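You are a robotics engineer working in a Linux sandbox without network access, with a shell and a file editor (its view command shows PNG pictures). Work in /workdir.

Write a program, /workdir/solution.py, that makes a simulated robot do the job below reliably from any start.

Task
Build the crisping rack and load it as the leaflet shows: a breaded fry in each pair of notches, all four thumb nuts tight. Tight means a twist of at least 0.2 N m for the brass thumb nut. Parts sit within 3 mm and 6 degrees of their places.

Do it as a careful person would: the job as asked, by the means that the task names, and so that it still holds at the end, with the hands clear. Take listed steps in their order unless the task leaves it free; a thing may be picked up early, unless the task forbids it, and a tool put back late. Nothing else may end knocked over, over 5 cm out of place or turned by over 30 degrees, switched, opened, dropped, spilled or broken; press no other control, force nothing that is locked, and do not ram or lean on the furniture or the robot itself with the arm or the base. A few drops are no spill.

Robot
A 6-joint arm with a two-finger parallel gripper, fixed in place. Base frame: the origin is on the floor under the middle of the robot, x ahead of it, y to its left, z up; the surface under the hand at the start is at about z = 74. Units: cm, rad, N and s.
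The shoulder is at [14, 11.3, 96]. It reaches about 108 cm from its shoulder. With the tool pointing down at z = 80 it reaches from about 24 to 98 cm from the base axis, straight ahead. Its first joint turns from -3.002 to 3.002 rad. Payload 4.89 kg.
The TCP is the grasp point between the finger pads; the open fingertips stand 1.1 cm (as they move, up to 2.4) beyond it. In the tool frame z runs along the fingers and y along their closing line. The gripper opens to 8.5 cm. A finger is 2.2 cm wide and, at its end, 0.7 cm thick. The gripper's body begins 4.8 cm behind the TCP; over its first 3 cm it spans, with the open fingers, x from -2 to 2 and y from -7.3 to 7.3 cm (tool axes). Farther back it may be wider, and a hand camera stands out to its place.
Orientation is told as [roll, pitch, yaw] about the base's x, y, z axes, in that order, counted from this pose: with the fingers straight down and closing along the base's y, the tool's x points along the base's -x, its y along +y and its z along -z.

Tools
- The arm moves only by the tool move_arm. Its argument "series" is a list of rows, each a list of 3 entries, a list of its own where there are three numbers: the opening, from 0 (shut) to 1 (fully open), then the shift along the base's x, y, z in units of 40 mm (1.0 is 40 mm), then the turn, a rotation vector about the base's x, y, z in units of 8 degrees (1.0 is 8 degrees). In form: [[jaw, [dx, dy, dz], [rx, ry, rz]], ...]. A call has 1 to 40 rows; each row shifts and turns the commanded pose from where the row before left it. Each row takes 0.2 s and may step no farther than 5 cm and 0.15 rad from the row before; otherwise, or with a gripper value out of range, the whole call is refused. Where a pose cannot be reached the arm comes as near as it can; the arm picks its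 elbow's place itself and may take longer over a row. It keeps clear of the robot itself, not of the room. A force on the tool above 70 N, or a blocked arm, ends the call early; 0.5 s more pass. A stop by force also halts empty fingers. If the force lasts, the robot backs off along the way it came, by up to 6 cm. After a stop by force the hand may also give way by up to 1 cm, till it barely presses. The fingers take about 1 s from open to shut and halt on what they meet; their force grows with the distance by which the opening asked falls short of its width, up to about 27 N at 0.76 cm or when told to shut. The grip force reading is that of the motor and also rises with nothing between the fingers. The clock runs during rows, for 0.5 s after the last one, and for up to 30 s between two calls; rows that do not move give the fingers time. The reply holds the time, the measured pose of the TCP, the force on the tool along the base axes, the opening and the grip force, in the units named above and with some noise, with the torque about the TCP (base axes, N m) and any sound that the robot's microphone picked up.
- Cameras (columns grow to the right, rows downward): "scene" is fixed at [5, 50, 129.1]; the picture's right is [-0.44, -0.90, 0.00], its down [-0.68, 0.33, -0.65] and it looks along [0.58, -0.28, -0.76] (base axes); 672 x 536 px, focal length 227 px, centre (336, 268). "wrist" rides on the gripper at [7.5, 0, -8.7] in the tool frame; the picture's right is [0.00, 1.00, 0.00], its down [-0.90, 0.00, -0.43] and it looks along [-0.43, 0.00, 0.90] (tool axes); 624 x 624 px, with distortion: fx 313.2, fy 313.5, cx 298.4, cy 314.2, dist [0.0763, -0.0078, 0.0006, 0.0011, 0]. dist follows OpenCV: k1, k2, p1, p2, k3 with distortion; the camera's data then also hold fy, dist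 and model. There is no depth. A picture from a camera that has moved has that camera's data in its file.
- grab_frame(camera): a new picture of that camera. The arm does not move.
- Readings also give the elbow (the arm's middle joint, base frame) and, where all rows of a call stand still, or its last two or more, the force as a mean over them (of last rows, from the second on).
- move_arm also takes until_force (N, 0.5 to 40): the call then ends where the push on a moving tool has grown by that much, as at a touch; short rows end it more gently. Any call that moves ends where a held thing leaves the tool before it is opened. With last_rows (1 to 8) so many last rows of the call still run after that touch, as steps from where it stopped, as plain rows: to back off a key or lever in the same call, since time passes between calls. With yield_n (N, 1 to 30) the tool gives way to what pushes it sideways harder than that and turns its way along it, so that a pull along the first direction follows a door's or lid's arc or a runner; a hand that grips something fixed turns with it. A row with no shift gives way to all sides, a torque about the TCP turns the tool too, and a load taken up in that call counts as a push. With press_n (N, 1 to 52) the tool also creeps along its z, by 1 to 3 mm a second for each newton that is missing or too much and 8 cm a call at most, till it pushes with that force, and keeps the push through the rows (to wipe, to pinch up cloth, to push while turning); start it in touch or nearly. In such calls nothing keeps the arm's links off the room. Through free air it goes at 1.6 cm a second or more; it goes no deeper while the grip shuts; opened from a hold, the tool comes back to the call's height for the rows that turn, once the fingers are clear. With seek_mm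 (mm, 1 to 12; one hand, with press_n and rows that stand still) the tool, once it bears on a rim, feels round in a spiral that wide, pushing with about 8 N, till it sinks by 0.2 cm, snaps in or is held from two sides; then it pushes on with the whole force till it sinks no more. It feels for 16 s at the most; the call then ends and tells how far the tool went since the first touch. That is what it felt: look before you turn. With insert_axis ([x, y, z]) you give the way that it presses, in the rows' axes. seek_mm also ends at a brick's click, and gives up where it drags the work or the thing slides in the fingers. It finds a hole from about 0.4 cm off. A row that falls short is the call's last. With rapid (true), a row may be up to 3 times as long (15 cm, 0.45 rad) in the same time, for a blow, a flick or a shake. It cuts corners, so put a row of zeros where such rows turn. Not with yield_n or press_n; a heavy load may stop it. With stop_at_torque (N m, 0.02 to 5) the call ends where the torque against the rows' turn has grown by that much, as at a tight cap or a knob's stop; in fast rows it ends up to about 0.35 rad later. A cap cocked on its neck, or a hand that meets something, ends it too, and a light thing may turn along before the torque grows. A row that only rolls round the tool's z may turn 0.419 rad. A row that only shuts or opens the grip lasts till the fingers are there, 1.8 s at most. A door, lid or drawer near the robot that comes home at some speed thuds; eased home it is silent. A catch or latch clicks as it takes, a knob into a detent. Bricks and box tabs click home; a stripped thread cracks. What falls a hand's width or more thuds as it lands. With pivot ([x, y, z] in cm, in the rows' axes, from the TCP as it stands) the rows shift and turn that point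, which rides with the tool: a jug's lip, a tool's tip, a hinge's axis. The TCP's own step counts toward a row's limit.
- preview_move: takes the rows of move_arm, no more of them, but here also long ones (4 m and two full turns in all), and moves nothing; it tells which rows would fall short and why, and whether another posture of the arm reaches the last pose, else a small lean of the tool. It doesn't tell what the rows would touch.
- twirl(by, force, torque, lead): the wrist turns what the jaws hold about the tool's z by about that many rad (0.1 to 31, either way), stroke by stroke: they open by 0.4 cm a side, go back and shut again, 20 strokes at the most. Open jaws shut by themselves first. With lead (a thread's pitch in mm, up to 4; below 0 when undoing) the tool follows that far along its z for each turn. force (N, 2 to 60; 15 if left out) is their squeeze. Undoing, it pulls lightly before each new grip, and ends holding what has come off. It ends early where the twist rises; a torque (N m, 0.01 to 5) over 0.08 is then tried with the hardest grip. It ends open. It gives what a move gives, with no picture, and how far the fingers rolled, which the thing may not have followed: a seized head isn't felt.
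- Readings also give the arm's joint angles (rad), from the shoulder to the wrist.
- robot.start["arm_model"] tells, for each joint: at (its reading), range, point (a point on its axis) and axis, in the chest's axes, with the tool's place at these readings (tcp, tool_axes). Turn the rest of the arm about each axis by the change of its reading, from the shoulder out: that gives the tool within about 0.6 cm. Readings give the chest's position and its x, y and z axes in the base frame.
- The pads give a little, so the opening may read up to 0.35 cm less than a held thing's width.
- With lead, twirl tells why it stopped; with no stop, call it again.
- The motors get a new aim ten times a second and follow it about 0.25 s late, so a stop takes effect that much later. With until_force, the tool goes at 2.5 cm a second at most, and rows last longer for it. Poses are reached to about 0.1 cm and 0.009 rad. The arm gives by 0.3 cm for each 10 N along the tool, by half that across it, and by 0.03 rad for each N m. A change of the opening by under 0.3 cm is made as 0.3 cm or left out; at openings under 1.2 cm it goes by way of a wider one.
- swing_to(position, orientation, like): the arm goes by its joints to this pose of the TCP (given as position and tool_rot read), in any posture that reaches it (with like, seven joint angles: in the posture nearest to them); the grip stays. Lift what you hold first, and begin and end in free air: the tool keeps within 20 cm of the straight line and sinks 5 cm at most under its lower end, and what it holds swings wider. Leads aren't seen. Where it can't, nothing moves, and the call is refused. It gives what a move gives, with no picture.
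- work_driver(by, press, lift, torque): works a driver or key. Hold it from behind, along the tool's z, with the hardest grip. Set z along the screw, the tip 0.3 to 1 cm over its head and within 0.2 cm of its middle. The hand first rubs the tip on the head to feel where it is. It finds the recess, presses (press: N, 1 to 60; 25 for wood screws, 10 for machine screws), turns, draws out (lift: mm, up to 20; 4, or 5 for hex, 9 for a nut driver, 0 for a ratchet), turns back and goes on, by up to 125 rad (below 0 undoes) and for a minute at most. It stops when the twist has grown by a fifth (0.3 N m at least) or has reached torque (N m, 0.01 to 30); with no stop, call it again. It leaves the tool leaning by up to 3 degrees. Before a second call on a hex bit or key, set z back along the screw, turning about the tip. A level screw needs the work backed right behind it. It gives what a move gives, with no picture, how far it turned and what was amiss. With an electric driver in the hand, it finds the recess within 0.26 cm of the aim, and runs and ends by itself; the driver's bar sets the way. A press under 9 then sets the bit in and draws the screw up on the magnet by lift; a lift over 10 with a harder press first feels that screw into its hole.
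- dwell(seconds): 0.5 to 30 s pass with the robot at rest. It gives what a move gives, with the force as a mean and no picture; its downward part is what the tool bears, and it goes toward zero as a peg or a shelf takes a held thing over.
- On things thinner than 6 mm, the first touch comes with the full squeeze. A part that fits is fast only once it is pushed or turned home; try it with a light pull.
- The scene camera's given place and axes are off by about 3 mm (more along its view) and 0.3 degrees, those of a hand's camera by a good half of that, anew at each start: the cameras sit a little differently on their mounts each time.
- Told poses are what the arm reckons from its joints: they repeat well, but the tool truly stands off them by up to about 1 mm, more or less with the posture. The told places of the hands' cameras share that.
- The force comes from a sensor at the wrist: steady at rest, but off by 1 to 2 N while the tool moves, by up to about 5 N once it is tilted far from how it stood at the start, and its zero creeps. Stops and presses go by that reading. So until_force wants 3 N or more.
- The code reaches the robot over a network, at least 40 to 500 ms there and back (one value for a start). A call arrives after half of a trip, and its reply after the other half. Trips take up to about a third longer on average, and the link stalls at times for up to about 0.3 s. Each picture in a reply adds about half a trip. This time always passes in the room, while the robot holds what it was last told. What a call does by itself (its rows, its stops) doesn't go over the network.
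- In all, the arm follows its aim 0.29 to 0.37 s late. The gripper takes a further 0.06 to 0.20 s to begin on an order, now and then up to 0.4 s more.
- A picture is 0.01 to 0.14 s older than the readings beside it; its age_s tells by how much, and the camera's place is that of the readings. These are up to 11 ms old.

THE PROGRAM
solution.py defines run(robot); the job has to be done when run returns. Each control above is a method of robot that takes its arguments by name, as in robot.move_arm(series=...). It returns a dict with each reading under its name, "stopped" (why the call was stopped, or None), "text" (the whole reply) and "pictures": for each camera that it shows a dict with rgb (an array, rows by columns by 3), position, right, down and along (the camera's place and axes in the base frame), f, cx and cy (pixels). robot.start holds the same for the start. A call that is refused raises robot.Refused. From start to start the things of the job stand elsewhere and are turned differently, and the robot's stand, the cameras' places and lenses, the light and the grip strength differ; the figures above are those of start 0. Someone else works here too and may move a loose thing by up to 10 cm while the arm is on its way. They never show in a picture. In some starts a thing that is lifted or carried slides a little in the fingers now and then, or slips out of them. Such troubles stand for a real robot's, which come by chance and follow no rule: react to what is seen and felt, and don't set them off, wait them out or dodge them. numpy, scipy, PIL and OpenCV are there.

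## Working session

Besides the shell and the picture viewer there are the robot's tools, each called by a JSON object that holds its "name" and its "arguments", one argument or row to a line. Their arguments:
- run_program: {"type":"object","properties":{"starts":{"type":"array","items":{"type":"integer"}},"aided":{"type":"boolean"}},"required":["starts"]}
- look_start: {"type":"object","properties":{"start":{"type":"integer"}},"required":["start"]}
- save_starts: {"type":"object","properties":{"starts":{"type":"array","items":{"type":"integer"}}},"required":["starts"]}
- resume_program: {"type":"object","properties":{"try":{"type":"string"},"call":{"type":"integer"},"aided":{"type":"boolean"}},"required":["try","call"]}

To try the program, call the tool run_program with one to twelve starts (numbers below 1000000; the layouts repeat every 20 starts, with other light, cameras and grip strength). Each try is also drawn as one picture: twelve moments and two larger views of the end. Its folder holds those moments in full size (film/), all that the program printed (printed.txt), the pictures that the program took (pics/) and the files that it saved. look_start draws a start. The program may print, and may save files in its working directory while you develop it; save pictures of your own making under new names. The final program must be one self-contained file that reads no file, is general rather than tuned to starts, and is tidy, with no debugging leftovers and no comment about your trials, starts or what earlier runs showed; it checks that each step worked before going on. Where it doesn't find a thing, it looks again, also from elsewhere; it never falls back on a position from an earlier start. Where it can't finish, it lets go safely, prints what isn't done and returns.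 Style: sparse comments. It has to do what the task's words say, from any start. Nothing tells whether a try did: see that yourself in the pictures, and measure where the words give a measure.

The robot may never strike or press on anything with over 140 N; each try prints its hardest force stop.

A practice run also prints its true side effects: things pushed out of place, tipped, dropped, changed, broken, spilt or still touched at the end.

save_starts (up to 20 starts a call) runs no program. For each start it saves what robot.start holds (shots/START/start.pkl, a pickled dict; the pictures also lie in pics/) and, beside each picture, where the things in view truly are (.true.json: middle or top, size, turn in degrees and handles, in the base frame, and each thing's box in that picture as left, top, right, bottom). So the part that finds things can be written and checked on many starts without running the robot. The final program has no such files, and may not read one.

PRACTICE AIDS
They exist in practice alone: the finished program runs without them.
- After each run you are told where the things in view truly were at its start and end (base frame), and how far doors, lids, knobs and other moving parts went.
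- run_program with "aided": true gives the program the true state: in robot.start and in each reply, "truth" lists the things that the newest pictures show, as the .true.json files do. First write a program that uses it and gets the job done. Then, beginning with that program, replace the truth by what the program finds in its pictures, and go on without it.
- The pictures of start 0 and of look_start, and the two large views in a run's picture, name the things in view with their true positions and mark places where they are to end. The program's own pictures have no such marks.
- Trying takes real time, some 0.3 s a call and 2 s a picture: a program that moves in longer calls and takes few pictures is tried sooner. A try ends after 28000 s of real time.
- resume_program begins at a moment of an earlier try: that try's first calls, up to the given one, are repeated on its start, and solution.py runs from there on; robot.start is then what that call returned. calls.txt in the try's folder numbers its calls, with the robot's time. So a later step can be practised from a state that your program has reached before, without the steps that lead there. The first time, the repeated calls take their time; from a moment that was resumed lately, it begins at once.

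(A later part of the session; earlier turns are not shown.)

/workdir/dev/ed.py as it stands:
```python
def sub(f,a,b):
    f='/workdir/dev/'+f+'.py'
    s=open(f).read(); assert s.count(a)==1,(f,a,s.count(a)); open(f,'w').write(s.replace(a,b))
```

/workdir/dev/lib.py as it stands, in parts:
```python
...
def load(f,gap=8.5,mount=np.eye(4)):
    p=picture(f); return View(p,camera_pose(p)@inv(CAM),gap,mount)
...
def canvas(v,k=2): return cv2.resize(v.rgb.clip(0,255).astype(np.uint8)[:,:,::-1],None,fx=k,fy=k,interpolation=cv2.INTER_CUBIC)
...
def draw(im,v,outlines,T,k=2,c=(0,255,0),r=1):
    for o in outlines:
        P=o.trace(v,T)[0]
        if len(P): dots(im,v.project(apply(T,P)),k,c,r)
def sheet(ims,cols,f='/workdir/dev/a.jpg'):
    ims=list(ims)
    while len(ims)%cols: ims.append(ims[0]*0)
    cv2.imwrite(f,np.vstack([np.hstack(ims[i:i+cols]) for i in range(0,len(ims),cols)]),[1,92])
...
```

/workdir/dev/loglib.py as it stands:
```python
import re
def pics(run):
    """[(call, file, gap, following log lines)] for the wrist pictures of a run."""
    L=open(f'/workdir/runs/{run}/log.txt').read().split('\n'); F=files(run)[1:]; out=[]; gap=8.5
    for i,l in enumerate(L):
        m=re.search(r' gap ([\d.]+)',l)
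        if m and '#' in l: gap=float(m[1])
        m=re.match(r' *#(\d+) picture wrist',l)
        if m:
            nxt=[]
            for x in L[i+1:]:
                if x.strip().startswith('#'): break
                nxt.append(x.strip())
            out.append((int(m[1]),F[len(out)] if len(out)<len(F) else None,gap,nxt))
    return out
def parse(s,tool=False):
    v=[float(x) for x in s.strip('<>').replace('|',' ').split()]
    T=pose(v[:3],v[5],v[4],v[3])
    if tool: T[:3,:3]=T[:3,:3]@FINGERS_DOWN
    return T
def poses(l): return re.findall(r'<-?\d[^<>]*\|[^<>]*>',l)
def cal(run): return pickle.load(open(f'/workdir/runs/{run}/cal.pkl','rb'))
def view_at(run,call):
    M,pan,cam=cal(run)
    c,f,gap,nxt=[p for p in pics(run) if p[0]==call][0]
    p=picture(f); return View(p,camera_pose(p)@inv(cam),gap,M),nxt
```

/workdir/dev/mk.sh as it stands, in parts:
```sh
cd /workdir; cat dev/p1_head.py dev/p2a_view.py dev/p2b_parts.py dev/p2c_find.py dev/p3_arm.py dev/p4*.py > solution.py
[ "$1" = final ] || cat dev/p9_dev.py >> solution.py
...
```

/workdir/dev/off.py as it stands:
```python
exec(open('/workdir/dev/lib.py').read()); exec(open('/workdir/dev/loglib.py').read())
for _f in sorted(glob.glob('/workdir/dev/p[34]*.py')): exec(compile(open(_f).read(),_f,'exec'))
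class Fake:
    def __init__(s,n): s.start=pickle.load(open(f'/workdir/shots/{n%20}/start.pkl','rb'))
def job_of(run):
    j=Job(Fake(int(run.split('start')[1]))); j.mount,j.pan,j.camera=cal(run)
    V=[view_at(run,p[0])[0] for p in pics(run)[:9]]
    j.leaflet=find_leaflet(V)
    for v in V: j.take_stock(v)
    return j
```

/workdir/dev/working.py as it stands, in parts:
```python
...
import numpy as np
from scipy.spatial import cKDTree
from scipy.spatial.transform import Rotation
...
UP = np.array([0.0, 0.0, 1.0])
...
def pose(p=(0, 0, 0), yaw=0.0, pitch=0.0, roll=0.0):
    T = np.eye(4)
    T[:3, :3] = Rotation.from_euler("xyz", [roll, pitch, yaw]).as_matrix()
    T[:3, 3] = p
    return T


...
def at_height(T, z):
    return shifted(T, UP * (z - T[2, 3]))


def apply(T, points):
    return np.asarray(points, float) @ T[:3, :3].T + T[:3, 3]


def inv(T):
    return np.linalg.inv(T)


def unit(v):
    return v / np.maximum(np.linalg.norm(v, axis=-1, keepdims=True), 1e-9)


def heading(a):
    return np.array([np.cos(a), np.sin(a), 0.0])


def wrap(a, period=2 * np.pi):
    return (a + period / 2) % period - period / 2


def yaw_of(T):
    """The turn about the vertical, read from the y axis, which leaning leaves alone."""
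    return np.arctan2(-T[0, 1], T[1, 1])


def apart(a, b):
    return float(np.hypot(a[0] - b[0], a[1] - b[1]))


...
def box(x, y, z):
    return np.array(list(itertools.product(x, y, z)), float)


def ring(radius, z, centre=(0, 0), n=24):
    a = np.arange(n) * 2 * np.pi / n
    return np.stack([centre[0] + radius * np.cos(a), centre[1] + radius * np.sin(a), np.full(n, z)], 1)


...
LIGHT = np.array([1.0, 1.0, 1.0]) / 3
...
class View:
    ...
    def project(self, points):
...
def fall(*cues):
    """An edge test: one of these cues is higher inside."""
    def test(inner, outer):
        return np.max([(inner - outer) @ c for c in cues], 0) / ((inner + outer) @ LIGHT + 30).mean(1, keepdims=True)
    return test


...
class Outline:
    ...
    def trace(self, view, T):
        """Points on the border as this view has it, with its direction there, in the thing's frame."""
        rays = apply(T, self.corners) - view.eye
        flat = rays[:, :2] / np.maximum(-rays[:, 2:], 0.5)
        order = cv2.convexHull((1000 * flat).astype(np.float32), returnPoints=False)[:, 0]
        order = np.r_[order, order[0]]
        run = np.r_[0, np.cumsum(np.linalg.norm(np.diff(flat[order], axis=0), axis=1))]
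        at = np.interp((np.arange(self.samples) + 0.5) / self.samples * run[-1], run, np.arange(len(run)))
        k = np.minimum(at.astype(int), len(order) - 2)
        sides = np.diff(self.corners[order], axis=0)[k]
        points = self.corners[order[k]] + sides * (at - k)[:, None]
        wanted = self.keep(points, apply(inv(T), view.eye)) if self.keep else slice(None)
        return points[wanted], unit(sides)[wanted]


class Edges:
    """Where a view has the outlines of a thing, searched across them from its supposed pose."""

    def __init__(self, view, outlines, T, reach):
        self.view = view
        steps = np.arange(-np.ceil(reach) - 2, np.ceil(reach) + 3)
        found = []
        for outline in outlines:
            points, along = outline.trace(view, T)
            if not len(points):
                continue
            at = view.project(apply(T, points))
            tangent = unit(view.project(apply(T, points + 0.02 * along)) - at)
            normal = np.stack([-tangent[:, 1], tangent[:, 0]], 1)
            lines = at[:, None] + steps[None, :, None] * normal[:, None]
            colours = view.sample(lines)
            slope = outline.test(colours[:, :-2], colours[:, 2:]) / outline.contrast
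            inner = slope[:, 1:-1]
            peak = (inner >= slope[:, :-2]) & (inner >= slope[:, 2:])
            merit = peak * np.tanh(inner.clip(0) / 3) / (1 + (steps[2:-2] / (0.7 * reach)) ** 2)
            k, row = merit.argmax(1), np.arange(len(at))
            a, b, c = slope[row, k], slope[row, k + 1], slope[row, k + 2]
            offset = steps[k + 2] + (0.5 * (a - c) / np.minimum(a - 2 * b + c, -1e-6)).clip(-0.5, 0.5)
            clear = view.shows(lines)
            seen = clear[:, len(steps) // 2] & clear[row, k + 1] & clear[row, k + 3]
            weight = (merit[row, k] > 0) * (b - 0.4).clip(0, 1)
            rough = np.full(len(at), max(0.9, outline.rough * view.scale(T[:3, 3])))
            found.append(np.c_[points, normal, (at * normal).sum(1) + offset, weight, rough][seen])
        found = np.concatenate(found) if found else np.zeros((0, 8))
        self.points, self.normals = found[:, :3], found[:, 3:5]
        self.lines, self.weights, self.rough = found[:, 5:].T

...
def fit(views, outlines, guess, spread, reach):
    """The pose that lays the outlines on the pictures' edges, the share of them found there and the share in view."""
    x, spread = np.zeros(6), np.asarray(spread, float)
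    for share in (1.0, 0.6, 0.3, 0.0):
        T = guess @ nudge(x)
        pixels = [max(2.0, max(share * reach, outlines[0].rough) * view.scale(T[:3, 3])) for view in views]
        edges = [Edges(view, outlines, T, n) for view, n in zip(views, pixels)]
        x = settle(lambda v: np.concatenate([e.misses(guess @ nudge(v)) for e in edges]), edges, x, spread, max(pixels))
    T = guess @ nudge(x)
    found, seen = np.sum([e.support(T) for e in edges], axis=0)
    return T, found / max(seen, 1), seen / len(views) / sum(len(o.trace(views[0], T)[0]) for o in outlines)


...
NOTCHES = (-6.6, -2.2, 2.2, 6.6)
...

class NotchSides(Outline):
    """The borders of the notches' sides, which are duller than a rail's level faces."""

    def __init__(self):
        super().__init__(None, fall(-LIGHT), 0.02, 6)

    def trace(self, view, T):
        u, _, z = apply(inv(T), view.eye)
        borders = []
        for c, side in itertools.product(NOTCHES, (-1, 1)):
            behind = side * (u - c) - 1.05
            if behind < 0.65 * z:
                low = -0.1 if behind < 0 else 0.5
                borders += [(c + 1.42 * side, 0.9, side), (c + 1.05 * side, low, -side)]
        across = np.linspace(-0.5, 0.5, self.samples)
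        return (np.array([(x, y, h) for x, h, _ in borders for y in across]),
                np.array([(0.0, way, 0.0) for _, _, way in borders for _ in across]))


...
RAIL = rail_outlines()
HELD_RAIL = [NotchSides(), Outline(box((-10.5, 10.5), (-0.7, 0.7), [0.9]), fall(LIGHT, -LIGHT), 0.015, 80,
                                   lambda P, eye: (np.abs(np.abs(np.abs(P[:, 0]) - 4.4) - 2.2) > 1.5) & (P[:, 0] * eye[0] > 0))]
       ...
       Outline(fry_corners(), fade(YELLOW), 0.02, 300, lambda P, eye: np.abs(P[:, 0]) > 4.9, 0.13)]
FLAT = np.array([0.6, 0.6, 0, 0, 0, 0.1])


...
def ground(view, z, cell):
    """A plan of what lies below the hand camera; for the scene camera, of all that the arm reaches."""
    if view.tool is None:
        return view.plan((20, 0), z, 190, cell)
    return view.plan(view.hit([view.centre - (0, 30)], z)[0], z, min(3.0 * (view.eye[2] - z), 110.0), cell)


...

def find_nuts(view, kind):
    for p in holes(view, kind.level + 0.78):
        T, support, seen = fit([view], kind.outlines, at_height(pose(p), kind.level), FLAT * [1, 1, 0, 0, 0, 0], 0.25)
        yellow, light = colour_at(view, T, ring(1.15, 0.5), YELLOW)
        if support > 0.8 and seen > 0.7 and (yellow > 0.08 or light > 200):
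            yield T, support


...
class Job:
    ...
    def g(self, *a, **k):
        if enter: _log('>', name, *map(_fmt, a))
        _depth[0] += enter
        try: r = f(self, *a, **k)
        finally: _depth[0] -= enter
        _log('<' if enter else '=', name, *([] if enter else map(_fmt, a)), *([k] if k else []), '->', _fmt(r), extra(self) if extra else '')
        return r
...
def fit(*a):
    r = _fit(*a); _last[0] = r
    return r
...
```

View /workdir/dev/a.jpg

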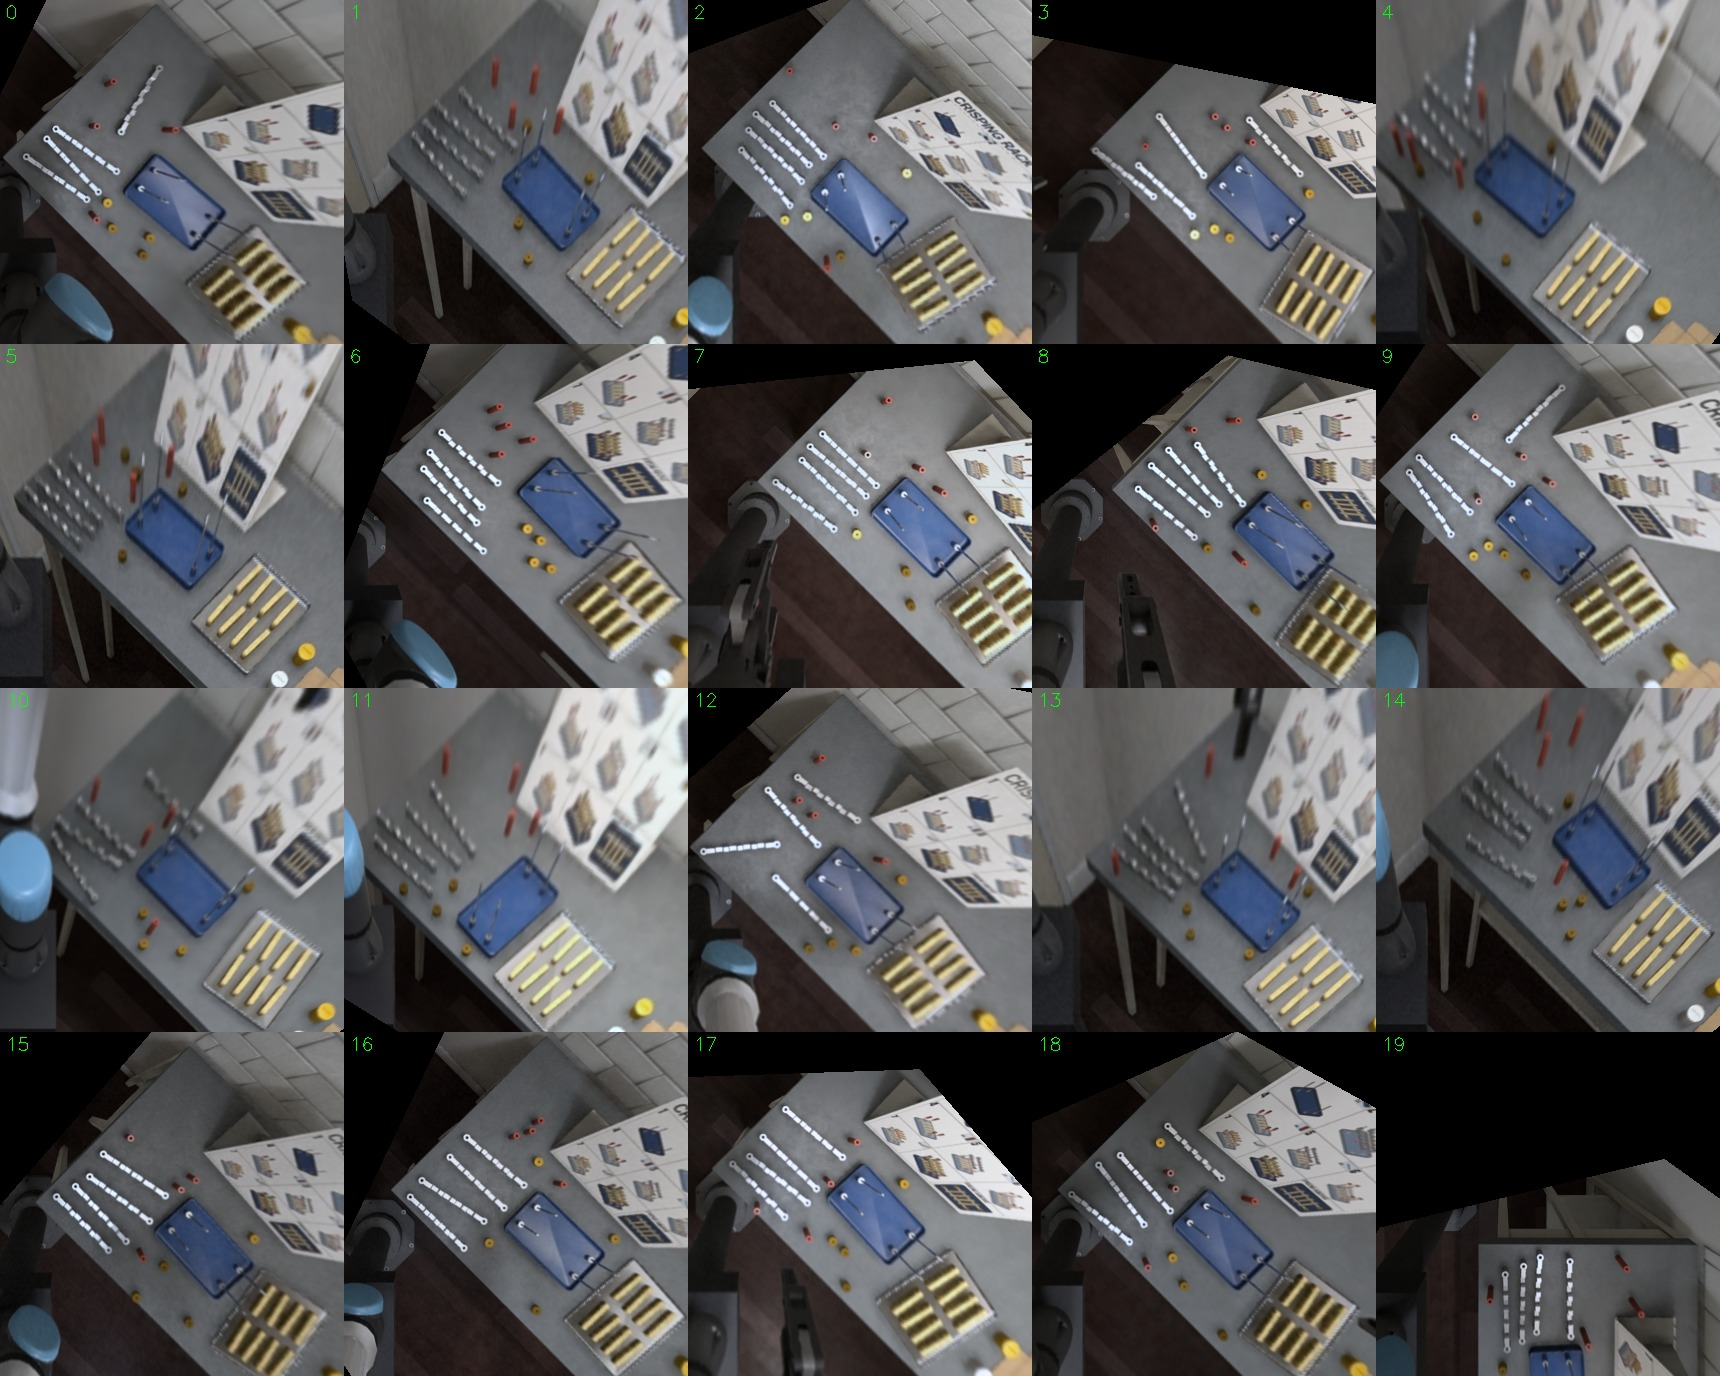

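```bash
cd /workdir; cat > dev/rail.py <<'E'
from scipy import fft
def in_rail(points, margin=0.03):
    x, y, z = np.moveaxis(points, -1, 0)
    x = np.abs(x)
    top = np.interp(np.abs(np.abs(x - 4.4) - 2.2) - margin, (1.04, 1.05, 1.42), (-0.1, 0.5, 0.9)) - margin
    body = (x < 11) & (np.abs(y) < 0.7 - margin) & (z < top)
    return (np.abs(z) < 0.9 - margin) & (body | (np.hypot(x - 11.5, y) < 1.05 - margin))


class RailEdges(Outline):
    """All the edges in sight of a rail that is rolled this far about its length."""

    def __init__(self, roll):
        super().__init__(None, fall(LIGHT, -LIGHT), 0.015, 0)
        notch = [(-1.42, 0.9), (-1.05, 0.5), (-1.05, -0.1), (1.05, -0.1), (1.05, 0.5), (1.42, 0.9)]
        profile = [(-10.7, 0.9)] + [(c + x, z) for c in NOTCHES for x, z in notch] + [(10.7, 0.9)]
        lines = [[(x, y, z) for x, z in line] for line in (profile, [(-10.7, -0.9), (10.7, -0.9)]) for y in (-0.7, 0.7)]
        lines += [[(x, -0.7, z), (x, 0.7, z)] for x, z in profile[1:-1] if z > 0]
        lines += [ring(radius, z, (u, 0), n)[np.arange(-1, n)]
                  for radius, n in ((1.05, 20), (0.36, 10)) for z in (-0.9, 0.9) for u in (-11.5, 11.5)]
        pieces = [(a + s * (b - a), unit(b - a)) for line in map(np.array, lines) for a, b in zip(line, line[1:])
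                  for n in [np.ceil(np.linalg.norm(b - a) / 0.5)] for s in (np.arange(n) + 0.5) / n]
        self.rolled = pose(roll=roll)
        self.points, self.along = np.array(pieces).transpose(1, 0, 2)

    def trace(self, view, T):
        return self.seen_from(apply(inv(T), view.eye))

    def seen_from(self, eye):
        eye = apply(inv(self.rolled), eye)
        points, along = [self.points], [self.along]
        for u, side in itertools.product((-11.5, 11.5), (-1, 1)):
            rim = (u, 0, 0) + 1.05 * heading(np.arctan2(eye[1], eye[0] - u) + side * np.pi / 2)
            points.append(rim + np.linspace(-0.7, 0.7, 5)[:, None] * UP)
            along.append(np.tile(UP, (5, 1)))
        points, along = np.concatenate(points), np.concatenate(along)
        sight = unit(eye - points)
        clear = ~in_rail(points + np.array([0.15, 0.3, 0.6, 1, 1.5, 2.2])[:, None, None] * sight).any(0)
        clear &= np.abs((sight * along).sum(1)) < 0.85
        return apply(self.rolled, points[clear]), apply(self.rolled, along[clear])
E
cat > dev/t36.py <<'E'
exec(open('/workdir/dev/off.py').read()); exec(open('/workdir/dev/rail.py').read())
R=[RailEdges(r) for r in (0,np.pi/2,np.pi)]
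seen=set(); ims=[]; GT={}
for f in sorted(glob.glob('/workdir/runs/026_*/drops.pkl')):
    run=f.split('/')[3]
    for k,d in enumerate(pickle.load(open(f,'rb'))):
        if 'odd' not in d: continue
        t=d['odd']; V=[view_at(run,c)[0] for c in d['close']]
        t0=time.time(); res=[]
        slope=np.radians(t['tilt']) if t['tilt']<30 else 0
        for i,r in enumerate(R):
            F=[fit(V,[r],pose(t['centre'],np.radians(t['yaw'])+turn,p),[.6,.6,.6,.1,.05,.05],0.5) for turn in (0,np.pi) for p in {slope,-slope}]
            res.append(max(F,key=lambda f:f[1]))
        b=int(np.argmax([f[1] for f in res])); T=res[b][0]; GT[run,k]=(b,T)
        if (run,tuple(t['centre'])) in seen: continue
        seen.add((run,tuple(t['centre'])))
        print(run,k,t['tilt'],['%.2f'%f[1] for f in res],b,T[:3,3]-t['centre'],np.degrees(Rotation.from_matrix(T[:3,:3]).as_euler('xyz'))[:2].round(1),'%.1fs'%(time.time()-t0))
        if len(ims)<4 and k==0 and run[9:] in ('1','14','9','2'):
            im=canvas(V[1],2); draw(im,V[1],[R[b]],T); c=2*V[1].project(T[:3,3]); ims.append(cv2.getRectSubPix(im,(1000,240),tuple(map(float,c))))
sheet(ims,1); pickle.dump(GT,open('/workdir/dev/gt26.pkl','wb'))
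E
python3 dev/t36.py
```

```text
026_start0 0 22 ['0.72', '0.35', '0.62'] 0 [-0.076  0.097 -0.003] [  5.6 -21.7] 0.1s
026_start1 0 6 ['0.76', '0.42', '0.66'] 0 [ 0.004 -0.036  0.015] [-4.3  3.4] 0.1s
026_start1 1 180 ['0.62', '0.44', '0.81'] 2 [-0.069  0.005 -0.002] [ 0.9 -0.2] 0.1s
026_start10 1 180 ['0.59', '0.43', '0.78'] 2 [-0.021  0.025  0.051] [-0.8 -0.2] 0.1s
026_start10 3 180 ['0.60', '0.43', '0.78'] 2 [0.024 0.043 0.013] [1.  0.3] 0.1s
026_start14 0 90 ['0.43', '0.79', '0.49'] 1 [ 0.012 -0.077  0.027] [-1.3  0.1] 0.1s
026_start14 1 90 ['0.39', '0.74', '0.45'] 1 [0.112 0.021 0.023] [-2.1 -0.1] 0.1s
026_start14 2 90 ['0.43', '0.81', '0.52'] 1 [ 0.031 -0.105  0.127] [ 1.1 -0.3] 0.1s
026_start14 3 90 ['0.39', '0.83', '0.49'] 1 [-0.011 -0.033  0.062] [ 1.3 -0.1] 0.1s
026_start15 0 90 ['0.40', '0.77', '0.49'] 1 [ 0.104 -0.048 -0.018] [-1.9 -0.1] 0.1s
026_start15 1 90 ['0.39', '0.79', '0.47'] 1 [ 0.117 -0.009  0.016] [-1.9 -0. ] 0.1s
026_start15 2 180 ['0.56', '0.29', '0.78'] 2 [ 0.093 -0.013  0.017] [ 1.7 -0.2] 0.1s
026_start17 0 3 ['0.80', '0.38', '0.70'] 0 [-0.079  0.115 -0.078] [ 0.4 -3.4] 0.1s
026_start17 3 180 ['0.61', '0.43', '0.78'] 2 [-0.166  0.016 -0.113] [-1.2  0.4] 0.1s
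026_start2 0 0 ['0.77', '0.32', '0.67'] 0 [-0.018  0.015 -0.108] [ 0.8 -0.1] 0.1s
026_start4 0 90 ['0.43', '0.86', '0.56'] 1 [0.021 0.    0.058] [ 0.9 -0.1] 0.1s
026_start5 0 0 ['0.64', '0.40', '0.59'] 0 [ 0.046 -0.061  0.072] [ 0.4 -0. ] 0.1s
026_start5 1 90 ['0.43', '0.79', '0.51'] 1 [-0.023  0.017  0.044] [ 0.8 -1. ] 0.1s
026_start7 0 90 ['0.45', '0.87', '0.56'] 1 [0.054 0.002 0.091] [ 0.9 -0.1] 0.1s
026_start7 1 90 ['0.43', '0.85', '0.43'] 1 [ 0.064 -0.001  0.046] [-0.8 -0. ] 0.1s
026_start8 0 4 ['0.81', '0.49', '0.80'] 0 [-0.009  0.01   0.027] [0.4 3.8] 0.1s
026_start8 1 90 ['0.31', '0.91', '0.44'] 1 [0.106 0.031 0.134] [ 1.5 -0.1] 0.1s
026_start8 3 180 ['0.59', '0.44', '0.84'] 2 [0.067 0.038 0.065] [1.4 0.3] 0.1s
026_start9 0 180 ['0.60', '0.39', '0.82'] 2 [0.087 0.057 0.044] [-1.6  0.1] 0.1s
026_start9 1 180 ['0.61', '0.42', '0.79'] 2 [0.057 0.011 0.047] [ 0.3 -0.1] 0.1s
```

View /workdir/dev/a.jpg

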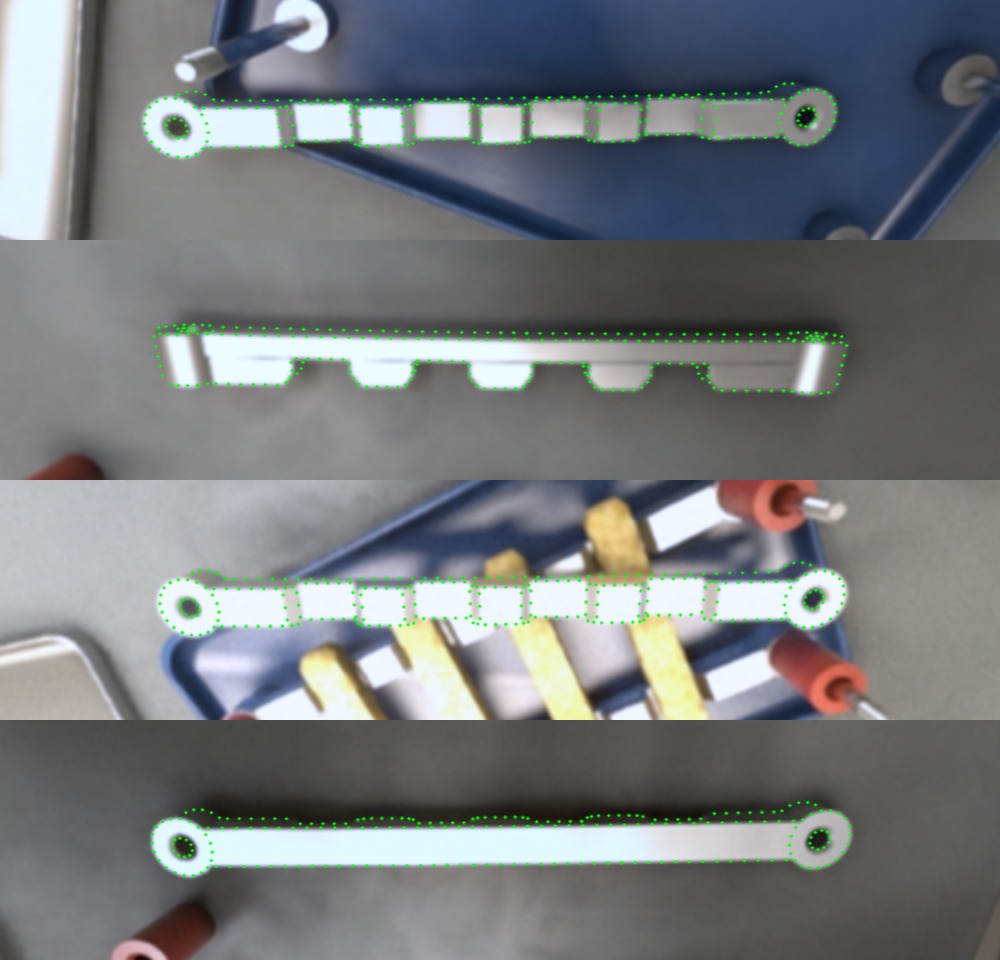

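```bash
cd /workdir; cat > dev/rail.py <<'E'
from scipy import fft
import types

class Line(Outline):
    """A chain of edges that are always in sight from above."""

    def __init__(self, corners, spacing):
        super().__init__(np.array(corners, float), fall(LIGHT, -LIGHT), 0.015, 0)
        pieces = [(a + s * (b - a), unit(b - a)) for a, b in zip(self.corners, self.corners[1:])
                  for n in [np.ceil(np.linalg.norm(b - a) / spacing)] for s in (np.arange(n) + 0.5) / n]
        self.pieces = np.array(pieces).transpose(1, 0, 2)

    def trace(self, view, T):
        return self.pieces


def side_outlines():
    """A rail on its side, with its teeth towards y."""
    notch = [(-1.42, 0.9), (-1.05, 0.5), (-1.05, -0.1), (1.05, -0.1), (1.05, 0.5), (1.42, 0.9)]
    profile = [(-10.6, 0.9)] + [(c + x, y) for c in NOTCHES for x, y in notch] + [(10.6, 0.9)]
    arcs = [[(u + 1.05 * np.sin(a), y, 1.05 * np.cos(a)) for a in (-0.9, -0.3, 0.3, 0.9)] for u in (-11.5, 11.5) for y in (-0.9, 0.9)]
    return [Line([(x, y, 0.7) for x, y in profile], 0.25), Line([(-10.6, -0.9, 0.7), (10.6, -0.9, 0.7)], 0.6)] + [Line(arc, 0.3) for arc in arcs]

RAIL_ON_SIDE = side_outlines()
UPTURNED_RAIL = [Line([(-10.6, y, 0.9), (10.6, y, 0.9)], 0.7) for y in (-0.7, 0.7)] + RAIL[-4:]


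def edge_field(view, z, cell):
    points, rgb, shown = ground(view, z, cell / 3)
    light = np.log(rgb @ LIGHT + 15).astype(np.float32)
    slope = cv2.Sobel(light, -1, 1, 0) + 1j * cv2.Sobel(light, -1, 0, 1)
    field = slope ** 2 / (np.abs(slope) ** 2 + C0 ** 2) * cv2.erode(shown.astype(np.uint8), np.ones((5, 5)))
    return points[1::3, 1::3], ndimage.uniform_filter(field, 3)[1::3, 1::3]
from scipy import ndimage
C0=0.25
def guesses(view, outlines, level, top, lifts=(0,1.3,2.8,4.5), cell=0.3, count=6):
    above = types.SimpleNamespace(eye=1000 * UP)
    P, D = (np.concatenate(x) for x in zip(*(o.trace(above, np.eye(4)) for o in outlines)))
    P, D = P[:, 0] + 1j * P[:, 1], D[:, 0] + 1j * D[:, 1]
    out = []
    planes = [edge_field(view, level + top + lift, cell) for lift in lifts]
    n = fft.next_fast_len(len(planes[0][1]) + 20)
    F = fft.fft2(np.array([np.pad(f, (0, n - len(f))) for _, f in planes], np.complex64))
    for yaw in np.arange(0, 2 * np.pi, 0.05):
        p = P * np.exp(1j * yaw) / cell
        K = np.zeros((n, n), np.complex64)
        np.add.at(K, (np.round(p.imag).astype(int), np.round(p.real).astype(int)), -(D * np.exp(1j * yaw)) ** 2 / len(P))
        S = fft.ifft2(F * np.conj(fft.fft2(K))).real
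        for (points, f), s, lift in zip(planes, S, lifts):
            s = s[:len(f), :len(f)]
            k = np.unravel_index(s.argmax(), s.shape)
            out.append((s[k], at_height(pose(points[k], yaw), level + lift)))
    return sorted(out, key=lambda g: -g[0])
E
cat > dev/t37.py <<'E'
exec(open('/workdir/dev/off.py').read()); exec(open('/workdir/dev/rail.py').read())
GT=pickle.load(open('/workdir/dev/gt26.pkl','rb'))
O=[RAIL,RAIL_ON_SIDE,UPTURNED_RAIL]; LV=[(74.9,.8),(75.05,.7),(74.9,.9)]
seen=set()
for (run,k),(b,T) in GT.items():
    d=pickle.load(open(f'/workdir/runs/{run}/drops.pkl','rb'))[k]; t=d['odd']
    if (run,tuple(t['centre'])) in seen or run=='026_start5' and k==0: continue
    seen.add((run,tuple(t['centre'])))
    if b==1: T=T@pose(yaw=np.pi)
    V=[view_at(run,c)[0] for c in d['close']]
    sup=[max(fit(V,o,T@pose(yaw=a),[.6,.6,.6,.03,.05,.05],0.5)[1] for a in (0,np.pi)) for o in O]
    line=f"{run[9:]:>2} {k} {t['tilt']:3d} "+' '.join('%.2f'%s for s in sup)+' |'
    for c in d['calls']:
        v=view_at(run,c)[0]; t0=time.time()
        _,s,sn=fit([v],O[b],T,[.6,.6,.6,.03,.05,.05],0.5)
        G=guesses(v,O[b],*LV[b])
        rank=[i for i,(sc,g) in enumerate(G) if apart(g[:3,3],T[:3,3])<2 and abs(wrap(yaw_of(g)-yaw_of(T),2*np.pi if b==1 else np.pi))<.1]
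        line+=' s%.2f/%.2f r%s %.2f/%.2f |'%(s,sn,rank[0] if rank else '-',G[rank[0]][0] if rank else 0,G[0][0])
    print(line,'%.1fs'%(time.time()-t0))
E
python3 dev/t37.py
```

```text
 0 0  22 0.77 0.47 0.74 | s0.86/1.00 r50 0.19/0.37 | s0.86/1.00 r12 0.29/0.46 | s0.75/1.00 r43 0.21/0.41 | s0.84/0.81 r213 0.14/0.41 | 0.7s
 1 0   6 0.90 0.45 0.76 | s0.90/1.00 r0 0.54/0.54 | s0.93/1.00 r0 0.49/0.49 | s0.89/1.00 r0 0.39/0.39 | s0.93/1.00 r0 0.48/0.48 | 0.6s
 1 1 180 0.60 0.36 0.95 | s0.93/1.00 r0 0.73/0.73 | s0.96/1.00 r0 0.68/0.68 | s0.95/1.00 r0 0.80/0.80 | s0.94/1.00 r0 0.74/0.74 | 0.6s
10 1 180 0.62 0.36 0.94 | s0.93/1.00 r0 0.74/0.74 | s0.94/1.00 r0 0.73/0.73 | s0.96/1.00 r0 0.77/0.77 | s0.98/1.00 r0 0.70/0.70 | 0.6s
10 3 180 0.59 0.43 0.93 | s0.90/1.00 r0 0.63/0.63 | s0.93/1.00 r0 0.71/0.71 | s0.87/0.99 r0 0.68/0.68 | s1.00/0.89 r0 0.69/0.69 | 0.6s
14 0  90 0.26 0.97 0.46 | s0.98/1.00 r0 0.63/0.63 | s0.99/1.00 r0 0.66/0.66 | s0.97/1.00 r0 0.67/0.67 | s0.97/1.00 r0 0.61/0.61 | 0.6s
14 1  90 0.27 0.94 0.38 | s0.98/1.00 r0 0.60/0.60 | s0.98/1.00 r0 0.68/0.68 | s0.97/1.00 r0 0.63/0.63 | s0.99/0.93 r0 0.69/0.69 | 0.6s
14 2  90 0.28 0.94 0.36 | s0.99/1.00 r1 0.60/0.64 | s0.99/1.00 r0 0.62/0.62 | s0.97/1.00 r1 0.66/0.68 | s0.97/0.96 r0 0.64/0.64 | 0.6s
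14 3  90 0.25 0.97 0.36 | s0.98/1.00 r0 0.64/0.64 | s0.99/1.00 r1 0.64/0.67 | s0.97/1.00 r0 0.65/0.65 | s0.99/0.97 r2 0.62/0.72 | 0.6s
15 0  90 0.28 0.98 0.44 | s0.98/1.00 r0 0.57/0.57 | s0.99/1.00 r0 0.58/0.58 | s0.98/1.00 r0 0.62/0.62 | s1.00/0.96 r0 0.55/0.55 | 0.6s
15 1  90 0.26 0.99 0.46 | s0.98/1.00 r0 0.61/0.61 | s1.00/1.00 r0 0.64/0.64 | s0.97/1.00 r0 0.65/0.65 | s0.99/1.00 r0 0.63/0.63 | 0.6s
15 2 180 0.59 0.41 0.94 | s0.93/1.00 r0 0.67/0.67 | s0.99/1.00 r0 0.73/0.73 | s0.90/1.00 r0 0.72/0.72 | s0.97/1.00 r0 0.72/0.72 | 0.6s
17 0   3 0.88 0.44 0.74 | s0.86/1.00 r0 0.45/0.45 | s0.92/1.00 r0 0.48/0.48 | s0.88/1.00 r0 0.55/0.55 | s0.93/0.80 r0 0.37/0.37 | 0.6s
17 3 180 0.58 0.42 0.91 | s0.89/1.00 r0 0.61/0.61 | s0.96/1.00 r0 0.67/0.67 | s0.92/1.00 r0 0.66/0.66 | s1.00/1.00 r0 0.64/0.64 | 0.6s
 2 0   0 0.87 0.44 0.81 | s0.88/1.00 r0 0.44/0.44 | s0.95/1.00 r0 0.46/0.46 | s0.89/1.00 r0 0.49/0.49 | s0.93/0.87 r0 0.42/0.42 | 0.5s
 4 0  90 0.24 0.96 0.39 | s0.94/1.00 r0 0.42/0.42 | s0.97/1.00 r0 0.51/0.51 | s0.96/1.00 r0 0.45/0.45 | s0.98/1.00 r0 0.46/0.46 | 0.6s
 5 1  90 0.28 0.93 0.37 | s0.98/1.00 r0 0.63/0.63 | s0.99/1.00 r0 0.62/0.62 | s0.98/0.96 r0 0.66/0.66 | s0.99/0.98 r0 0.64/0.64 | 0.6s
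 7 0  90 0.24 0.94 0.42 | s0.99/1.00 r0 0.55/0.55 | s0.98/1.00 r0 0.57/0.57 | s0.97/1.00 r0 0.59/0.59 | s0.98/0.95 r0 0.59/0.59 | 0.5s
 7 1  90 0.30 0.95 0.42 | s0.96/1.00 r1 0.55/0.56 | s0.99/1.00 r0 0.56/0.56 | s0.98/1.00 r0 0.64/0.64 | s0.99/0.99 r0 0.63/0.63 | 0.5s
 8 0   4 0.87 0.45 0.84 | s0.93/1.00 r0 0.48/0.48 | s0.97/1.00 r0 0.51/0.51 | s0.88/1.00 r0 0.48/0.48 | s0.96/0.83 r0 0.41/0.41 | 0.6s
 8 1  90 0.28 0.98 0.41 | s0.98/1.00 r0 0.66/0.66 | s1.00/1.00 r0 0.70/0.70 | s0.98/1.00 r0 0.59/0.59 | s0.98/0.93 r0 0.56/0.56 | 0.7s
 8 3 180 0.61 0.43 0.98 | s0.96/1.00 r0 0.67/0.67 | s1.00/1.00 r0 0.78/0.78 | s0.97/1.00 r0 0.71/0.71 | s1.00/1.00 r0 0.77/0.77 | 0.6s
 9 0 180 0.59 0.43 0.93 | s0.91/0.96 r0 0.54/0.54 | s0.98/1.00 r0 0.61/0.61 | s0.90/1.00 r0 0.64/0.64 | s0.89/1.00 r0 0.59/0.59 | 0.5s
 9 1 180 0.61 0.39 0.95 | s0.93/1.00 r1 0.60/0.61 | s0.98/1.00 r0 0.65/0.65 | s0.91/1.00 r0 0.71/0.71 | s0.97/0.95 r0 0.59/0.59 | 0.5s
```

```bash
cd /workdir; cat dev/ed.py; cat > /tmp/e1.py <<'E'
exec(open('/workdir/dev/ed.py').read())
sub('p1_head','from scipy.spatial import cKDTree','from scipy import fft, ndimage\nfrom scipy.spatial import Delaunay, cKDTree')
sub('p2a_view','''    def trace(self, view, T):
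        """Points on the border as this view has it, with its direction there, in the thing's frame."""
        rays = apply(T, self.corners) - view.eye''','''    def trace(self, eye, T):
        """Points on the border as it is seen from there, with its direction at each, in the thing's frame."""
        rays = apply(T, self.corners) - eye''')
sub('p2a_view','apply(inv(T), view.eye)) if self.keep','apply(inv(T), eye)) if self.keep')
sub('p2a_view','outline.trace(view, T)','outline.trace(view.eye, T)')
sub('p2a_view','o.trace(views[0], T)','o.trace(views[0].eye, T)')
sub('p2a_view','''class Edges:''','''class Line(Outline):
    """A chain of edges of a metal part that are always in sight from above."""

    def __init__(self, corners, spacing):
        super().__init__(np.array(corners, float), fall(LIGHT, -LIGHT), 0.015, 0)
        pieces = [(a + s * (b - a), unit(b - a)) for a, b in zip(self.corners, self.corners[1:])
                  for n in [np.ceil(np.linalg.norm(b - a) / spacing)] for s in (np.arange(n) + 0.5) / n]
        self.pieces = np.array(pieces).transpose(1, 0, 2)

    def trace(self, eye, T):
        return self.pieces


class Edges:''')
sub('p2b_parts','''    def trace(self, view, T):
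        u, _, z = apply(inv(T), view.eye)''','''    def trace(self, eye, T):
        u, _, z = apply(inv(T), eye)''')
sub('p2b_parts','''class NotchSides(''','''def fallen_rail_outlines():
    """A rail on its side, with its teeth towards y."""
    notch = [(-1.42, 0.9), (-1.05, 0.5), (-1.05, -0.1), (1.05, -0.1), (1.05, 0.5), (1.42, 0.9)]
    teeth = [(-10.6, 0.9)] + [(c + x, y) for c in NOTCHES for x, y in notch] + [(10.6, 0.9)]
    ends = [Line([(u + 1.05 * np.sin(a), y, 1.05 * np.cos(a)) for a in (-0.9, -0.3, 0.3, 0.9)], 0.3)
            for u in (-11.5, 11.5) for y in (-0.9, 0.9)]
    return [Line([(x, y, 0.7) for x, y in teeth], 0.25), Line(box((-10.6, 10.6), [-0.9], [0.7]), 0.6)] + ends


class NotchSides(''')
sub('p2b_parts','''HELD_RAIL = [''','''FALLEN_RAIL = fallen_rail_outlines()
UPTURNED_RAIL = [Line(box((-10.6, 10.6), [y], [0.9]), 0.7) for y in (-0.7, 0.7)] + RAIL[-4:]
HELD_RAIL = [''')
sub('p2b_parts','''FLAT = np.array([0.6, 0.6, 0, 0, 0, 0.1])''','''FLAT = np.array([0.6, 0.6, 0, 0, 0, 0.1])
SLOPING = np.array([0.6, 0.6, 0.6, 0, 0.06, 0.05])''')
sub('p2c_find','''def find_nuts(''','''def edge_field(view, z, cell):
    """A plan of the edges as complex numbers, their angles doubled so that it doesn't matter which side is lighter."""
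    points, rgb, shown = ground(view, z, cell / 3)
    light = np.log(rgb @ LIGHT + 15).astype(np.float32)
    slope = cv2.Sobel(light, -1, 1, 0) + 1j * cv2.Sobel(light, -1, 0, 1)
    field = slope ** 2 / (np.abs(slope) ** 2 + 0.06) * cv2.erode(shown.astype(np.uint8), np.ones((5, 5)))
    return points[1::3, 1::3], ndimage.uniform_filter(field, 3)[1::3, 1::3]


def find_stray_rails(view, kind):
    """Matches the rail's edges at all turns and at several heights, as it may lie on other things."""
    cell, yaws = 0.3, np.arange(0, 2 * np.pi, 0.05)
    at, along = (np.concatenate(x) @ [1, 1j, 0] for x in zip(*(o.trace(1000 * UP, np.eye(4)) for o in kind.outlines)))
    peaks = []
    for z in kind.level + np.array([0, 1.3, 2.8, 4.5]):
        points, field = edge_field(view, z + 0.8, cell)
        n = fft.next_fast_len(len(field) + 20)
        spectrum, scores = fft.fft2(field.astype(np.complex64), (n, n)), []
        for turn in np.exp(1j * yaws):
            pattern, cells = np.zeros((n, n), np.complex64), np.round(at * turn / cell)
            np.add.at(pattern, (cells.imag.astype(int), cells.real.astype(int)), -(along * turn) ** 2 / len(at))
            scores.append(fft.ifft2(spectrum * fft.fft2(pattern).conj()).real[:len(field), :len(field)])
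        best, which = np.max(scores, 0), np.argmax(scores, 0)
        peaks += [(best[i, j], at_height(pose(points[i, j], yaws[which[i, j]]), z))
                  for i, j in np.argwhere((best > 0.2) & (best == ndimage.maximum_filter(best, 9)))]
    for _, guess in sorted(peaks, key=lambda peak: -peak[0])[:20]:
        T, support, seen = fit([view], kind.outlines, guess, SLOPING, 0.6)
        if support > 0.78 and seen > 0.7 and T[2, 3] - 11.5 * abs(T[2, 0]) > kind.level - 0.8:
            yield T, support


def find_nuts(''')
sub('p1_head','''def apart(''','''def pitch_of(T):
    return -np.arcsin(T[2, 0])


def apart(''') if 0 else None
E
python3 /tmp/e1.py; sed -i 's/P=o.trace(v,T)/P=o.trace(v.eye,T)/' dev/lib.py
cat > dev/t38.py <<'E'
exec(open('/workdir/dev/off.py').read())
import types
GT=pickle.load(open('/workdir/dev/gt26.pkl','rb'))
K=[types.SimpleNamespace(name=n,outlines=o,level=l) for n,o,l in (('U',RAIL,74.9),('S',FALLEN_RAIL,75.05),('D',UPTURNED_RAIL,74.9))]
part=int(sys.argv[1]); out=[]
for f in sorted(glob.glob('/workdir/runs/026_*/drops.pkl'))[part::2]:
    run=f.split('/')[3]
    for k,d in enumerate(pickle.load(open(f,'rb'))):
        for c in d['calls'][:3]:
            v=view_at(run,c)[0]; t0=time.time()
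            F=[(kind.name,T,s) for kind in K for T,s in find_stray_rails(v,kind)]
            out.append((run,k,c,d['truth'],F,time.time()-t0))
pickle.dump(out,open(f'/tmp/stray{part}.pkl','wb'))
E
export OMP_NUM_THREADS=1; (python3 dev/t38.py 0 & python3 dev/t38.py 1; wait)
cat > dev/t39.py <<'E'
exec(open('/workdir/dev/off.py').read())
out=pickle.load(open('/tmp/stray0.pkl','rb'))+pickle.load(open('/tmp/stray1.pkl','rb'))
print(np.mean([o[-1] for o in out]),len(out))
from collections import defaultdict
R=defaultdict(list)
for run,k,c,truth,F,_ in out:
    for n,T,s in F:
        t=min(truth,key=lambda t:apart(t['centre'],T[:3,3])); d=apart(t['centre'],T[:3,3])
        real='U' if t['tilt']<45 else 'S' if t['tilt']<135 else 'D'
        key=(n,real) if d<1.2 else (n,'far')
        R[key].append((s,d,T[2,3]-t['centre'][2],run,c,T[:3,3]))
for key,v in sorted(R.items()):
    a=np.array([x[:3] for x in v]); print(key,len(v),'sup',np.percentile(a[:,0],[0,50,100]),'d',np.percentile(a[:,1],[50,95,100]),'dz',np.percentile(a[:,2],[0,5,50,95,100]))
    if key[1]=='far':
        for x in sorted(v,key=lambda x:-x[0])[:8]: print('     %.2f %.1f %.1f'%x[:3],*x[3:])
E
python3 dev/t39.py
```

```text
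def sub(f,a,b):
    f='/workdir/dev/'+f+'.py'
    s=open(f).read(); assert s.count(a)==1,(f,a,s.count(a)); open(f,'w').write(s.replace(a,b))
3.7055567879962106 117
('D', 'D') 67 sup [0.783 0.951 1.   ] d [0.115 0.935 1.197] dz [-0.202 -0.035  0.121  1.623  2.095]
('D', 'U') 76 sup [0.782 0.836 1.   ] d [0.104 0.222 0.491] dz [-0.381 -0.077  0.047  0.905  2.088]
('D', 'far') 8 sup [0.783 0.82  1.   ] d [1.534 1.898 1.984] dz [1.881 1.942 2.23  3.2   3.637]
     1.00 1.5 2.3 026_start9 78 [33.774 53.658 77.151]
     0.93 1.5 1.9 026_start1 96 [40.014 45.108 76.781]
     0.91 1.5 2.1 026_start10 71 [29.436 43.445 76.956]
     0.83 1.5 2.2 026_start1 100 [39.865 45.576 77.109]
     0.82 1.5 2.3 026_start10 75 [29.299 43.812 77.172]
     0.80 1.5 2.1 026_start10 95 [32.01  44.962 77.016]
     0.79 1.7 2.4 026_start10 95 [33.292 44.236 77.288]
     0.78 2.0 3.6 026_start10 95 [32.884 45.616 78.537]
('S', 'S') 230 sup [0.784 0.983 1.   ] d [0.094 0.279 0.888] dz [-0.207 -0.077  0.079  0.776  2.054]
('S', 'far') 19 sup [0.78  0.803 0.873] d [4.399 4.541 4.586] dz [-0.126 -0.12   0.148  0.908  1.338]
     0.87 4.5 0.0 026_start14 98 [50.282 51.867 75.021]
     0.87 4.5 0.2 026_start14 98 [50.266 51.837 75.17 ]
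     0.84 4.5 0.0 026_start14 96 [43.531 30.171 75.012]
     0.83 4.4 0.0 026_start5 145 [27.156 44.742 74.909]
     0.83 4.3 0.3 026_start5 145 [27.051 44.83  75.242]
     0.83 4.5 -0.1 026_start14 96 [43.576 30.11  74.874]
     0.82 4.4 0.1 026_start8 56 [52.732 43.486 75.088]
     0.81 4.4 -0.1 026_start7 77 [50.294 46.702 74.881]
('U', 'U') 284 sup [0.78  0.907 0.989] d [0.093 0.189 1.101] dz [-0.162 -0.068  0.015  0.122  1.   ]
```

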